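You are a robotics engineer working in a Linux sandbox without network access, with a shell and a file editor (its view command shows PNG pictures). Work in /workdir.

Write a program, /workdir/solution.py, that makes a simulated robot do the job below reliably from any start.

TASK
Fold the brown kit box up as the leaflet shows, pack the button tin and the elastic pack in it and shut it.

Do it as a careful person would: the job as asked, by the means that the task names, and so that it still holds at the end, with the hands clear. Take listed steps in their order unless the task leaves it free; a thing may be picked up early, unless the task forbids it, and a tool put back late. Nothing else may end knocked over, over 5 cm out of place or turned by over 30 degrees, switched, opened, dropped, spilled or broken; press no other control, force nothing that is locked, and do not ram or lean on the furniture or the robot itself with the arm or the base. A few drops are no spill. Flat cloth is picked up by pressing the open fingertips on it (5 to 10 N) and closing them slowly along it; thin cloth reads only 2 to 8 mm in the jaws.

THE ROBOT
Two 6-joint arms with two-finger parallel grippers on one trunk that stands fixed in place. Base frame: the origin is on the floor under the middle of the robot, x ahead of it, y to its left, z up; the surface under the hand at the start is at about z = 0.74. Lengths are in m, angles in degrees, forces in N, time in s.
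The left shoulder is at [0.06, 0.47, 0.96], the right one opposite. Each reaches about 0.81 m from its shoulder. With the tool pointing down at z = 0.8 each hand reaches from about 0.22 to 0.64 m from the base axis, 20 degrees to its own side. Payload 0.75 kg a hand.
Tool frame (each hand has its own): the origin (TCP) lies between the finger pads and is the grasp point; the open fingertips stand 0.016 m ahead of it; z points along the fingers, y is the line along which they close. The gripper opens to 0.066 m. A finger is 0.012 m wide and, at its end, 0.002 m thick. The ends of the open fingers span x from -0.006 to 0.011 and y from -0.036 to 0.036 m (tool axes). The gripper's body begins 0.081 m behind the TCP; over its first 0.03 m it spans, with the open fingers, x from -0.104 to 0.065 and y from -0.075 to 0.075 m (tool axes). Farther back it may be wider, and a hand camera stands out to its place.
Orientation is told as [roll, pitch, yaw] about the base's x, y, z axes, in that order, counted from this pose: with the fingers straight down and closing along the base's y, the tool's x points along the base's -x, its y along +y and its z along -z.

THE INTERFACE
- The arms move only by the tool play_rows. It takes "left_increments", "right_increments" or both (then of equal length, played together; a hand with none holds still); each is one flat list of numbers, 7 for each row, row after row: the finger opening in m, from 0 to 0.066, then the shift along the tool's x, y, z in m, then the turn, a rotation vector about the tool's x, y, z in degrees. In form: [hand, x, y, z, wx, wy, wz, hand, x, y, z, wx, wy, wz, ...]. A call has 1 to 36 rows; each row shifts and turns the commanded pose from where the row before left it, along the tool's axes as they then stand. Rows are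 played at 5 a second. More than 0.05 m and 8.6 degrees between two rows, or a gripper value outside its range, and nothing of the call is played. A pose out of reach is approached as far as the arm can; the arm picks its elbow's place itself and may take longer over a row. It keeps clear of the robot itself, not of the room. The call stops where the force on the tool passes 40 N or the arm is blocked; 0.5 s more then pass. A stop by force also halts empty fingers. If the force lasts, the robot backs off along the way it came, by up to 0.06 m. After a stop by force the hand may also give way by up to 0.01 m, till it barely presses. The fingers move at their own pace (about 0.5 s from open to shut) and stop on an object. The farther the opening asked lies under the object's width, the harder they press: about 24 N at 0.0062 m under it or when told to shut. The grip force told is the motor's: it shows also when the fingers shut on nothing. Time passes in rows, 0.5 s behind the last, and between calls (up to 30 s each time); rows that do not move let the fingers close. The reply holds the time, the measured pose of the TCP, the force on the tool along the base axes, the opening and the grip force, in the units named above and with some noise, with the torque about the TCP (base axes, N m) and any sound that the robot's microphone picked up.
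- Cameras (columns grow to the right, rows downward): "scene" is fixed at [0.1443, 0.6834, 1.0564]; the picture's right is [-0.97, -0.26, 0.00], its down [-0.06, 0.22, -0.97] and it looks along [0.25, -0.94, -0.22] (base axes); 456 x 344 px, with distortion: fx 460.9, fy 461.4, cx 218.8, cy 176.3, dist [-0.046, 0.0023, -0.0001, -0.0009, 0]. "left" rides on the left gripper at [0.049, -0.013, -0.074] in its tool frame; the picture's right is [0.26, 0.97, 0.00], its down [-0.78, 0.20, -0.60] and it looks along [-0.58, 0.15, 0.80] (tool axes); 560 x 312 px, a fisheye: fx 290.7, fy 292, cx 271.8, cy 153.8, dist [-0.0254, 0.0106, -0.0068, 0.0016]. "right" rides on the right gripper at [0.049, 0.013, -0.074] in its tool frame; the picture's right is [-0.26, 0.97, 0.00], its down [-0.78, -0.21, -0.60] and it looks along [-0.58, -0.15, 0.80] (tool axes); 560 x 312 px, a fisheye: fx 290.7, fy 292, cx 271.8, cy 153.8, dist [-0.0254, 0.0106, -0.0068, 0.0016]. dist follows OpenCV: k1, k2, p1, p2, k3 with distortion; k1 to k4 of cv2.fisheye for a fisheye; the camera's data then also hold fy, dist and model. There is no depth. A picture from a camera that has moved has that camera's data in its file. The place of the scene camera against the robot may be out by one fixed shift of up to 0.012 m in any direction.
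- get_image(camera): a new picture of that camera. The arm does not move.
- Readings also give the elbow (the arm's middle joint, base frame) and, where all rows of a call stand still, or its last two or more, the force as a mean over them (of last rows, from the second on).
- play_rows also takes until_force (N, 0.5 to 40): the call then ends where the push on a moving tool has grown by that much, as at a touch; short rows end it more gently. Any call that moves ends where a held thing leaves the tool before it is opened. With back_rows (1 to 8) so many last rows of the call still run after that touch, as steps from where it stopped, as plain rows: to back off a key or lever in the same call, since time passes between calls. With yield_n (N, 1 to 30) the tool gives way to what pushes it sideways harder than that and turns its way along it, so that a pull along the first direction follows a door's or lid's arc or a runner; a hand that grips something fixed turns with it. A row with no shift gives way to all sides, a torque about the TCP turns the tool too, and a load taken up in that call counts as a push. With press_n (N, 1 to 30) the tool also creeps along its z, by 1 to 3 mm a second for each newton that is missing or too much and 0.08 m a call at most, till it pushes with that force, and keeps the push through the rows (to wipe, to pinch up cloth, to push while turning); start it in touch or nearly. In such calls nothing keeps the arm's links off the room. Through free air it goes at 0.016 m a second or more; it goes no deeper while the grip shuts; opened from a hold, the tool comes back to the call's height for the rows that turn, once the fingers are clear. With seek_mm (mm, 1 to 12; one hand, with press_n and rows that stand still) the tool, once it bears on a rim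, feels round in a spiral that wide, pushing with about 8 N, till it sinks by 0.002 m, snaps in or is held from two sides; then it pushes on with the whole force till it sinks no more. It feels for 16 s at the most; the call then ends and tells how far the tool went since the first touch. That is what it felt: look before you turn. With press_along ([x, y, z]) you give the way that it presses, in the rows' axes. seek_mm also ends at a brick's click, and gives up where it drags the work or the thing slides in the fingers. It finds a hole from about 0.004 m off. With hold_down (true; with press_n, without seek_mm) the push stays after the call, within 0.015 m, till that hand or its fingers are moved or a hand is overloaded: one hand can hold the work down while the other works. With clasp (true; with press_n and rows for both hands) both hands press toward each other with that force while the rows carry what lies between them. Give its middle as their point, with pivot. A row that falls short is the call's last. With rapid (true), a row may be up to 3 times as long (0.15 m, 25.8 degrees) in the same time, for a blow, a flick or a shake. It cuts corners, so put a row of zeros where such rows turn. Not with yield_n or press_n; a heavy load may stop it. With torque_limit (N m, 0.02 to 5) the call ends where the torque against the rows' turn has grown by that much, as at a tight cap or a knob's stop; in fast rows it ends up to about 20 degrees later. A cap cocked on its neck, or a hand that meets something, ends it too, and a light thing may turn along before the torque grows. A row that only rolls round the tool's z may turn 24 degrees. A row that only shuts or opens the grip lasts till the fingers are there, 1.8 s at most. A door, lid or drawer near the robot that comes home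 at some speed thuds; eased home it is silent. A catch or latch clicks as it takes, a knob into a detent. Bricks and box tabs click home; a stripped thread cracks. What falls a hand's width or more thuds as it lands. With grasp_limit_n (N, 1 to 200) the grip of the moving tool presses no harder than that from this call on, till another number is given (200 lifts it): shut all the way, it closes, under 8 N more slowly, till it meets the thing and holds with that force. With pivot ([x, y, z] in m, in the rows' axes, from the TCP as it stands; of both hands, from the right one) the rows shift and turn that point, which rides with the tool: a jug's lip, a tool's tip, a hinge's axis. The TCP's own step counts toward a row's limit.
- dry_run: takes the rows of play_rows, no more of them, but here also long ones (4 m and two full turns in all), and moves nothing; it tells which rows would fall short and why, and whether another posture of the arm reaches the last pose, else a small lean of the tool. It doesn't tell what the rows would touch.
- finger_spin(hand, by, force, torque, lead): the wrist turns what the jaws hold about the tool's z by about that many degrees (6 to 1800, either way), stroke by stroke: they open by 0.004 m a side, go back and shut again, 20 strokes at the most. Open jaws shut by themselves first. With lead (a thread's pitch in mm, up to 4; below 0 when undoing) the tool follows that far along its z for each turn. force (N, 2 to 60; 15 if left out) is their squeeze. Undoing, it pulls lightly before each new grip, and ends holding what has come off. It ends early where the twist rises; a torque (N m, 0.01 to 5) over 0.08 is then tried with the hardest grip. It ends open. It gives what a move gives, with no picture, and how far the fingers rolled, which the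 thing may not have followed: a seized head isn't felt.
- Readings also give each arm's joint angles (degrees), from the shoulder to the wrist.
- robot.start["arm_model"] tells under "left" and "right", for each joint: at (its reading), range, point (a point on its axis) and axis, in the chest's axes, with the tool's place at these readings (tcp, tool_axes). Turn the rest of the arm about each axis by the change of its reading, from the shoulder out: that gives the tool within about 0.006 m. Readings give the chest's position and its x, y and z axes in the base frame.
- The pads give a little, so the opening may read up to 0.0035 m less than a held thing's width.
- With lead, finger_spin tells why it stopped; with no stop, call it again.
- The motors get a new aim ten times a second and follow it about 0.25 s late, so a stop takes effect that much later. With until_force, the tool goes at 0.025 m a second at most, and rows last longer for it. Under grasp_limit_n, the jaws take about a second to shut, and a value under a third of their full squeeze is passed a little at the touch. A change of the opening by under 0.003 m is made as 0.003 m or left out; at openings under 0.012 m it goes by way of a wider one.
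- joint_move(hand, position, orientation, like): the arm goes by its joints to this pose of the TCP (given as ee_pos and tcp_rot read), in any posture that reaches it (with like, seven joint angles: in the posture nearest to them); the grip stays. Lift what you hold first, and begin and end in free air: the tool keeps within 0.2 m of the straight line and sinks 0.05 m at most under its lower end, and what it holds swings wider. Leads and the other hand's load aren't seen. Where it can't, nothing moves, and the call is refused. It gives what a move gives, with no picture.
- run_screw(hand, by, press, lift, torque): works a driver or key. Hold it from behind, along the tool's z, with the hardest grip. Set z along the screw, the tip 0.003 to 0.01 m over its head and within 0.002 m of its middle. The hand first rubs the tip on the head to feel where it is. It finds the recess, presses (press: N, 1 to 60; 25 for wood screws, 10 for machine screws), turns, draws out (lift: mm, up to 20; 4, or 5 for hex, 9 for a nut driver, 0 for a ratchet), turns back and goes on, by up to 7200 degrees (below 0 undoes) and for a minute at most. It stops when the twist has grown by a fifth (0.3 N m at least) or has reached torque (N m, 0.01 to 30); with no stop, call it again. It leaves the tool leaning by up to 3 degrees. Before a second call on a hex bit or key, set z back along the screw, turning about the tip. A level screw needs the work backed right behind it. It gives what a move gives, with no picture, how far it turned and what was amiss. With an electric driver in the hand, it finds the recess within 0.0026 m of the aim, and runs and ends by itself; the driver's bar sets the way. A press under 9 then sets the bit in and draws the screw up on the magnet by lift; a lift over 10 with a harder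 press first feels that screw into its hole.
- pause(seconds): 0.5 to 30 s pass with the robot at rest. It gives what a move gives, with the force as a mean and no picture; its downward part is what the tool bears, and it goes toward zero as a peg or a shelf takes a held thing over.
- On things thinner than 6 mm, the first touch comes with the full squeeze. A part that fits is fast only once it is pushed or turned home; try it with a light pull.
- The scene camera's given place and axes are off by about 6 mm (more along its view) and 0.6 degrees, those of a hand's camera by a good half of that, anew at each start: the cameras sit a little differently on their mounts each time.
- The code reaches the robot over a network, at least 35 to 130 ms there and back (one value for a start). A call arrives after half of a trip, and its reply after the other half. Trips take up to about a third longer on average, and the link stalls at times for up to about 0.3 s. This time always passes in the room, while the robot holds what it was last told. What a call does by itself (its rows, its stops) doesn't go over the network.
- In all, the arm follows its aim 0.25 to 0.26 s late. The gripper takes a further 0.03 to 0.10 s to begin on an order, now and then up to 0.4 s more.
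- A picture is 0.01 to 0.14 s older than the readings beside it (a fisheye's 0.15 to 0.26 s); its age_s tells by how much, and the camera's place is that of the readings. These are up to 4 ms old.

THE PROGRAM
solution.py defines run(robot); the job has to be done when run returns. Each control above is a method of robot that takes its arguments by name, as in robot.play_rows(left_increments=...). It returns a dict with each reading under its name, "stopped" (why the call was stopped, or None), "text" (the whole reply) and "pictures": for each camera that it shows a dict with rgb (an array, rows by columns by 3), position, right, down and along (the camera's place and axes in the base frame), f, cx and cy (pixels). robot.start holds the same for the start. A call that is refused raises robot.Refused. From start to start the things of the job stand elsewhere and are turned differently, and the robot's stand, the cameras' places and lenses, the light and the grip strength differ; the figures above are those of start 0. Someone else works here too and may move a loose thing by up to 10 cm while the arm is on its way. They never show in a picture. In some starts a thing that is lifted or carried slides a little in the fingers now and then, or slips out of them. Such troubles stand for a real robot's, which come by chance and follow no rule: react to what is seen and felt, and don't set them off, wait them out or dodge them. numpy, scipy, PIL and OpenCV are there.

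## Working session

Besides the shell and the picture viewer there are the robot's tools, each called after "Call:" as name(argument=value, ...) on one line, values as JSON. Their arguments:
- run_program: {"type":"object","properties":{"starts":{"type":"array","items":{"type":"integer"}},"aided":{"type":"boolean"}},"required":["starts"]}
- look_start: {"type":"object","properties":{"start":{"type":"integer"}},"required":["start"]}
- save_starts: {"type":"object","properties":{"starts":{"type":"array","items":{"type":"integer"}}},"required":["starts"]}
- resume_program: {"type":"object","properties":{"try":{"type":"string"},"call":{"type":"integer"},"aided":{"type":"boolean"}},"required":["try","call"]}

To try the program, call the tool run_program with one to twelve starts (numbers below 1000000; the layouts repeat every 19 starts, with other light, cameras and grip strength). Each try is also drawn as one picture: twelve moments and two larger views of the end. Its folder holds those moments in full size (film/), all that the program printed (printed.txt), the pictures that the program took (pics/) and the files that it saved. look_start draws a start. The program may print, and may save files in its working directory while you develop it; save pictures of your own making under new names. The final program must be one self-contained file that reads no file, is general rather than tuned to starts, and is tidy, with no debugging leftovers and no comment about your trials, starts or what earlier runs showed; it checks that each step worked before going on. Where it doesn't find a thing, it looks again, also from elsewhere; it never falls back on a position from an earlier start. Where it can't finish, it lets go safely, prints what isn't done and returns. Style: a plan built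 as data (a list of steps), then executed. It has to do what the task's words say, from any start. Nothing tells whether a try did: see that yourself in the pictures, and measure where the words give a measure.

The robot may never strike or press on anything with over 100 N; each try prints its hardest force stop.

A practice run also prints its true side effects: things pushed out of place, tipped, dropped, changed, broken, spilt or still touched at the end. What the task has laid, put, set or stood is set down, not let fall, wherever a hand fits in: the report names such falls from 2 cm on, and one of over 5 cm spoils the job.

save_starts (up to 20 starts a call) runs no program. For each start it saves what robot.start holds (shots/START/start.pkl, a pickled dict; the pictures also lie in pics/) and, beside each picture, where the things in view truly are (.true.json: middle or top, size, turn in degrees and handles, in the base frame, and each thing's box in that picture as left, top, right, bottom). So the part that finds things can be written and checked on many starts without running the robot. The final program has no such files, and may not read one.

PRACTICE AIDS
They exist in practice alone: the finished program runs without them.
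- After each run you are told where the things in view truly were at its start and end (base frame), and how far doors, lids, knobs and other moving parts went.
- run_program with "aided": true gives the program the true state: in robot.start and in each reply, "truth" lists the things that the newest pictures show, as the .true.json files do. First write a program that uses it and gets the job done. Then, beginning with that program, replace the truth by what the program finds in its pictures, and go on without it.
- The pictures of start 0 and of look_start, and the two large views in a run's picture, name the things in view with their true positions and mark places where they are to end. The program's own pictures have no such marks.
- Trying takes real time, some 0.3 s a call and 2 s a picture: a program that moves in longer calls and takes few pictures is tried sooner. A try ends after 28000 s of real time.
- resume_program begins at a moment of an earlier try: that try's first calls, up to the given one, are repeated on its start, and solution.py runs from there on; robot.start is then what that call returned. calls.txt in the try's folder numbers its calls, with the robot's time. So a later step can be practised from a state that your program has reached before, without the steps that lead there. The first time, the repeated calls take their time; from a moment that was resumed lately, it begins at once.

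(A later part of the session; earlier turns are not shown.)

```bash
cd /workdir && sed -n 30,60p src/a_geometry.py; sed -n 156,172p src/a_geometry.py; cat src/b_camera.py; sed -n 66,186p src/b_sight.py
```

```text
    return cv2.Rodrigues(np.asarray(vector, float))[0]


def rotation_vector(matrix):
    return Rotation.from_matrix(matrix).as_rotvec()


def turn(axis, degrees):
    return rotation(np.asarray(axis, float) * np.radians(degrees))


def angle_between(a, b):
    return np.degrees(np.linalg.norm(rotation_vector(a.T @ b)))


def heading(degrees):
    return vec(np.cos(np.radians(degrees)), np.sin(np.radians(degrees)), 0)


def aim(lean, toward, camera):
    """Tool axes with the fingers leaning toward one azimuth and the camera on the side of another."""
    return turn(heading(toward - 90), lean) @ turn(Z, camera + 180) @ FINGERS_DOWN


def swing(point, axes, pivot, axis, degrees):
    """A tool pose turned about an axis through the pivot."""
    m = turn(axis, degrees)
    return pivot + m @ (np.asarray(point, float) - pivot), m @ axes


# ------------------------------------------------------------------------------ the arms

def panel_frame(name, angles):
    """Axes and shift that take a panel from the flat blank to its place at these hinge angles."""
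    parent, point, direction, _ = PANELS[name]
    if parent is None:
        return np.eye(3), np.zeros(3)
    axes, shift = panel_frame(parent, angles)
    fold, pivot = turn((*direction, 0), angles.get(name, 0)), vec(*point, CARD / 2)
    return axes @ fold, shift + axes @ (pivot - fold @ pivot)


def spot(name, angles, u, v, w=0.0):
    """Where a point of a panel lies, and the panel's axes."""
    axes, shift = panel_frame(name, angles)
    return axes @ vec(u, v, w) + shift, axes




# ------------------------------------------------------------------------------ the hand cameras

def project(lens, points):
    """Pixels of points given in a fisheye camera's axes."""
    k = lens["dist"]
    radius = np.hypot(points[..., 0], points[..., 1]) + 1e-9
    angle = np.arctan2(radius, points[..., 2])
    square = np.minimum(angle, 1.4) ** 2
    scale = angle * (1 + square * (k[0] + square * (k[1] + square * (k[2] + square * k[3])))) / radius
    return points[..., :2] * scale[..., None] * (lens["f"], lens["fy"]) + (lens["cx"], lens["cy"])


def unproject(lens, pixels):
    """Rays through pixels, in the camera's axes."""
    matrix = np.array([[lens["f"], 0, lens["cx"]], [0, lens["fy"], lens["cy"]], [0, 0, 1]], float)
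    flat = cv2.fisheye.undistortPoints(np.float64(pixels).reshape(-1, 1, 2), matrix, np.float64(lens["dist"]))
    return np.c_[flat.reshape(-1, 2), np.ones(len(flat))]


def sample(image, pixels):
    pixels = np.float32(pixels)
    return cv2.remap(image, pixels[..., 0], pixels[..., 1], cv2.INTER_LINEAR, borderMode=cv2.BORDER_REPLICATE)


def unit(vectors):
    return vectors / (np.linalg.norm(vectors, axis=-1, keepdims=True) + 1e-9)


def across(directions):
    return np.c_[directions[:, 1], -directions[:, 0]]


def find_rises(image, pixels, normals, reach, hidden=None, relative=False):
    """Searches along each normal for the steepest rise of the image: its distance and its steepness."""
    steps = np.arange(-reach - 1, reach + 1.01, 0.5)
    lines = pixels[:, None] + steps[None, :, None] * normals[:, None]
    beside = across(normals)[:, None]
    profile = (sample(image, lines) + sample(image, lines + beside) + sample(image, lines - beside)) / 3
    rise, steps = profile[:, 2:] - profile[:, :-2], steps[1:-1]
    if hidden is not None:
        blind = sample(hidden, lines)[:, 1:-1] > 0
        rise[blind | blind[:, [len(steps) // 2]]] = 0
    merit = rise / (profile[:, 1:-1] + 10) if relative else rise
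    best = np.argmax(merit * np.exp(-0.5 * (steps / reach) ** 2), 1).clip(1, len(steps) - 2)
    before, peak, after = (rise[np.arange(len(best)), best + k] for k in (-1, 0, 1))
    fraction = np.clip((before - after) / np.minimum(before - 2 * peak + after, -1e-6), -1, 1)
    return steps[best] + 0.25 * fraction, peak * (before > 0) * (after > 0)


FINGER_EDGES = [((-2.6, 0, 16), (7.1, 0, 16), np.linspace(0.25, 0.75, 8)),
                ((-23.5, 6.5, -42), (-2.6, 0, 16), np.linspace(0.06, 0.94, 20)),
                ((7.1, 1.5, 16), (14, 13, -14), np.linspace(0.06, 0.94, 20))]


def camera_mount(picture, tcp, tool_axes, opening):
    """The camera's place and axes on the gripper, corrected by where it sees the open fingers."""
    eye = tool_axes.T @ (1000 * np.asarray(picture["position"]) - tcp)
    left, _, right = np.linalg.svd(np.array([picture[k] for k in ("right", "down", "along")]) @ tool_axes)
    points, directions = [], []
    for finger in (-1, 1):
        for a, b, parts in FINGER_EDGES:
            a, b = ((vec(*p) + Y * opening / 2) * (1, finger, 1) for p in (a, b))
            points += list(a + parts[:, None] * (b - a))
            directions += [unit(b - a) * finger] * len(parts)
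    points, directions = np.array(points), np.array(directions)
    red = cv2.GaussianBlur(np.float32(picture["rgb"][..., 0]), (0, 0), 0.7)

    def mount(error):
        return eye + 3 * error[:3], rotation(0.003 * error[3:]) @ left @ right

    def seen(error, where):
        place, axes = mount(error)
        return project(picture, (where - place) @ axes.T)

    error = np.zeros(6)
    for reach in (22, 12, 6, 3, 2):
        pixels = seen(error, points)
        normals = across(unit(seen(error, points + directions) - pixels))
        distance, steepness = find_rises(red, pixels, normals, reach, relative=reach > 4)
        found = (steepness > 6) & (pixels[:, 1] < len(red) - 4)
        edges = pixels + distance[:, None] * normals
        for _ in range(3):
            pixels = seen(error, points)
            miss = ((pixels - edges) * normals).sum(1)
            slope = np.stack([((seen(error + 0.01 * e, points) - pixels) * normals).sum(1) / 0.01
                              for e in np.eye(6)], 1)
            weight = found / (1 + (miss / max(0.5, reach / 5)) ** 2)
            error = error - np.linalg.solve(slope.T * weight @ slope + np.eye(6), slope.T @ (weight * miss) + error)
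    return mount(error)
def first_hit(frames, eye, points):
    """For the rays to these points: how far behind each the first panel lies, and how much it faces up."""
    nearest, upward = np.full(len(points), np.inf), np.zeros(len(points))
    for index, (axes, shift) in enumerate(frames.values()):
        start, rays = (eye - shift) @ axes, (points - eye) @ axes
        share = (CARD / 2 - start[2]) / (rays[:, 2] + 1e-12)
        cells = np.int32(np.clip(start[:2] + share[:, None] * rays[:, :2] + (200.5, 360.5), 0, (399, 599)))
        hit = (BLANK[cells[:, 1], cells[:, 0]] == index) & (share > 0) & (share < nearest)
        nearest[hit], upward[hit] = share[hit], axes[2, 2] * np.sign(start[2])
    return (nearest - 1) * np.linalg.norm(points - eye, axis=1), upward


class View:
    """A picture from a hand's camera, sorted into card, table and neither."""

    def __init__(self, picture, side, joints, mount):
        self.lens, self.side, self.joints, self.mount = picture, side, joints, mount
        self.rgb = cv2.GaussianBlur(np.float32(picture["rgb"]), (0, 0), 0.7) + 1
        red, blue = self.rgb[..., 0], self.rgb[..., 2]
        tint = cv2.blur(np.log(red / blue), (3, 3))
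        counts, bins = np.histogram(tint[red > 90], np.arange(-0.1, 0.73, 0.02))
        counts, apart = np.sqrt(np.convolve(counts, (1, 2, 3, 2, 1), "same")), round(CARD_REDDER / 0.02)
        self.table_tint = bins[np.argmax(counts[:-apart] + counts[apart:])] + 0.01
        self.tint = tint - self.table_tint
        self.level = np.percentile(red, 80)
        bright = self.rgb.max(2) / self.level
        dark = np.uint8((bright < 0.2) | (bright < 0.4) & (-0.5 < self.tint) & (self.tint < 0.2))
        self.hidden = np.float32(cv2.dilate(cv2.morphologyEx(dark, cv2.MORPH_OPEN, np.ones((4, 4))), np.ones((5, 5))))
        self.hidden[:3] = self.hidden[-3:] = self.hidden[:, :3] = self.hidden[:, -3:] = 1
        self.paleness = (blue - red * np.exp(-self.table_tint - CARD_REDDER)) / self.level
        self.lightness = np.log(red + 20) / 4
        card = np.clip((self.tint - CARD_REDDER / 2) * 10, -1, 1) * (1 - self.hidden)
        self.card = cv2.resize(card, None, fx=0.5, fy=0.5, interpolation=cv2.INTER_AREA)

    def camera(self, state):
        """The camera's place and axes in the base frame; the state may end in six numbers of wobble."""
        offsets, shift = arm_offsets(state, self.side)
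        tcp, axes = arm_pose(self.side, self.joints + offsets)[:2]
        if len(state) > SLOTS:
            shift, axes = shift + state[SLOTS:SLOTS + 3], rotation(state[SLOTS + 3:]) @ axes
        return tcp + shift + axes @ self.mount[0], self.mount[1] @ axes.T

    def pixels(self, camera, points):
        return project(self.lens, (points - camera[0]) @ camera[1].T)

    def cover(self, camera, corners):
        """The part of the (halved) picture that panels with these corners cover."""
        pixels = np.int32(np.round(8 * self.pixels(camera, corners) - 4))
        mask, first = np.zeros(self.card.shape, np.uint8), 0
        for outline in CORNERS.values():
            cv2.fillPoly(mask, [pixels[first:first + len(outline)]], 1, shift=4)
            first += len(outline)
        return mask

    def evidence(self, camera, corners):
        return float(self.card[self.cover(camera, corners) > 0].sum())

    def outline(self, state):
        """The points of the box's edges that should show, against the table or against lighter card."""
        frames, camera = panel_frames(state), self.camera(state)
        names, points, outward, along, facing = [], [], [], [], []
        for name, (axes, shift) in frames.items():
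            flat, normals = EDGES[name]
            eye = (camera[0] - shift) @ axes
            leaning_in = ((eye - flat) * normals).sum(1) > 0
            names += [name] * len(flat)
            facing += [axes[2, 2] * np.sign(eye[2])] * len(flat)
            points.append((flat + np.outer(leaning_in == (eye[2] < CARD / 2), Z * CARD)) @ axes.T + shift)
            outward.append(normals @ axes.T)
            along.append(np.cross(Z, normals) @ axes.T)
        points, outward, along = map(np.concatenate, (points, outward, along))
        rays = unit(points - camera[0])
        step = unit(np.cross(along, rays))
        step *= np.sign((step * outward).sum(1))[:, None]
        on_table, on_card = np.ones((2, len(points)), bool)
        for distance in (1.0, 3.5):
            behind, upward = first_hit(frames, camera[0], points + distance * step)
            on_table &= np.isinf(behind)
            on_card &= np.isfinite(behind) & (behind > 8) & (upward > np.add(facing, 0.4))
        pixels = self.pixels(camera, points)
        normals = across(unit(self.pixels(camera, points + along) - pixels))
        normals *= np.sign(((self.pixels(camera, points + step) - pixels) * normals).sum(1))[:, None]
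        shows = (on_table | on_card) & (np.abs((rays * along).sum(1)) < 0.95)
        shows &= sample(self.hidden, pixels[None])[0] == 0
        return np.array(names)[shows], points[shows], pixels[shows], normals[shows], on_card[shows]

    def rises(self, pixels, normals, on_card, reach):
        """How far out from these pixels the picture has its edges, and whether it has any."""
        distance, steepness = np.where(on_card, *[find_rises(image, pixels, normals, reach, self.hidden)
                                                  for image in (self.lightness, self.paleness)])
        return distance, steepness > 0.02

    def agreement(self, state):
        """How well the picture bears a state out."""
        _, _, pixels, normals, on_card = self.outline(state)
        ends = np.stack([pixels - 2.5 * normals, pixels + 2.5 * normals])
        rise = np.diff(sample(self.lightness, ends), axis=0)[0] if len(pixels) else 0
        return self.evidence(self.camera(state), all_corners(state)) + 6 * (on_card * np.clip(rise / 0.08, -1, 1)).sum()

    def slopes(self, state, names, points, gradient):
        """How the points move in the picture, along the gradient's measure, with each number of the state."""
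        offsets, shift = arm_offsets(state, self.side)
        tcp, _, joints, pivots = arm_pose(self.side, self.joints + offsets)
        frames, slope, arm = panel_frames(state), np.zeros((len(points), SLOTS + 6)), ARM_SLOT[self.side]

        def turning(axis, pivot):
            return (gradient * np.cross(axis, points - pivot)).sum(1)

        for k in range(6):
            slope[:, arm + k] = -turning(joints[k], pivots[k] + shift)
        for k in range(3):
            slope[:, arm + 6 + k] = slope[:, SLOTS + k] = -gradient[:, k]
            slope[:, SLOTS + 3 + k] = -turning(np.eye(3)[k], tcp + shift)
        slope[:, BOX_SLOT:BOX_SLOT + 2] = gradient[:, :2]
        slope[:, BOX_SLOT + 2] = turning(Z, box_frame(state)[1])
        for k, hinge in enumerate(HINGES):
            _, point, direction, _ = PANELS[hinge]
            axes, place = frames[hinge]
            moved = np.isin(names, [name for name in PANELS if hinge in carried_by(name)])
            slope[:, HINGE_SLOT + k] = moved * turning(axes @ (*direction, 0), axes @ (*point, CARD / 2) + place)
        return slope
```

```bash
cd /workdir && cat dev/final.sh && dev/final.sh && wc solution.py && grep -n "STOP_AT\|truth\|STATE" solution.py | head
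```

```text
#!/bin/bash
cd /workdir; cat $(ls src/*.py | LC_ALL=C sort) > solution.py; python3 -c "import solution" && rm -rf __pycache__; wc -l solution.py; awk 'length>120{print FILENAME": "FNR": "length}' solution.py
1819 solution.py
 1819 10273 81750 solution.py
```

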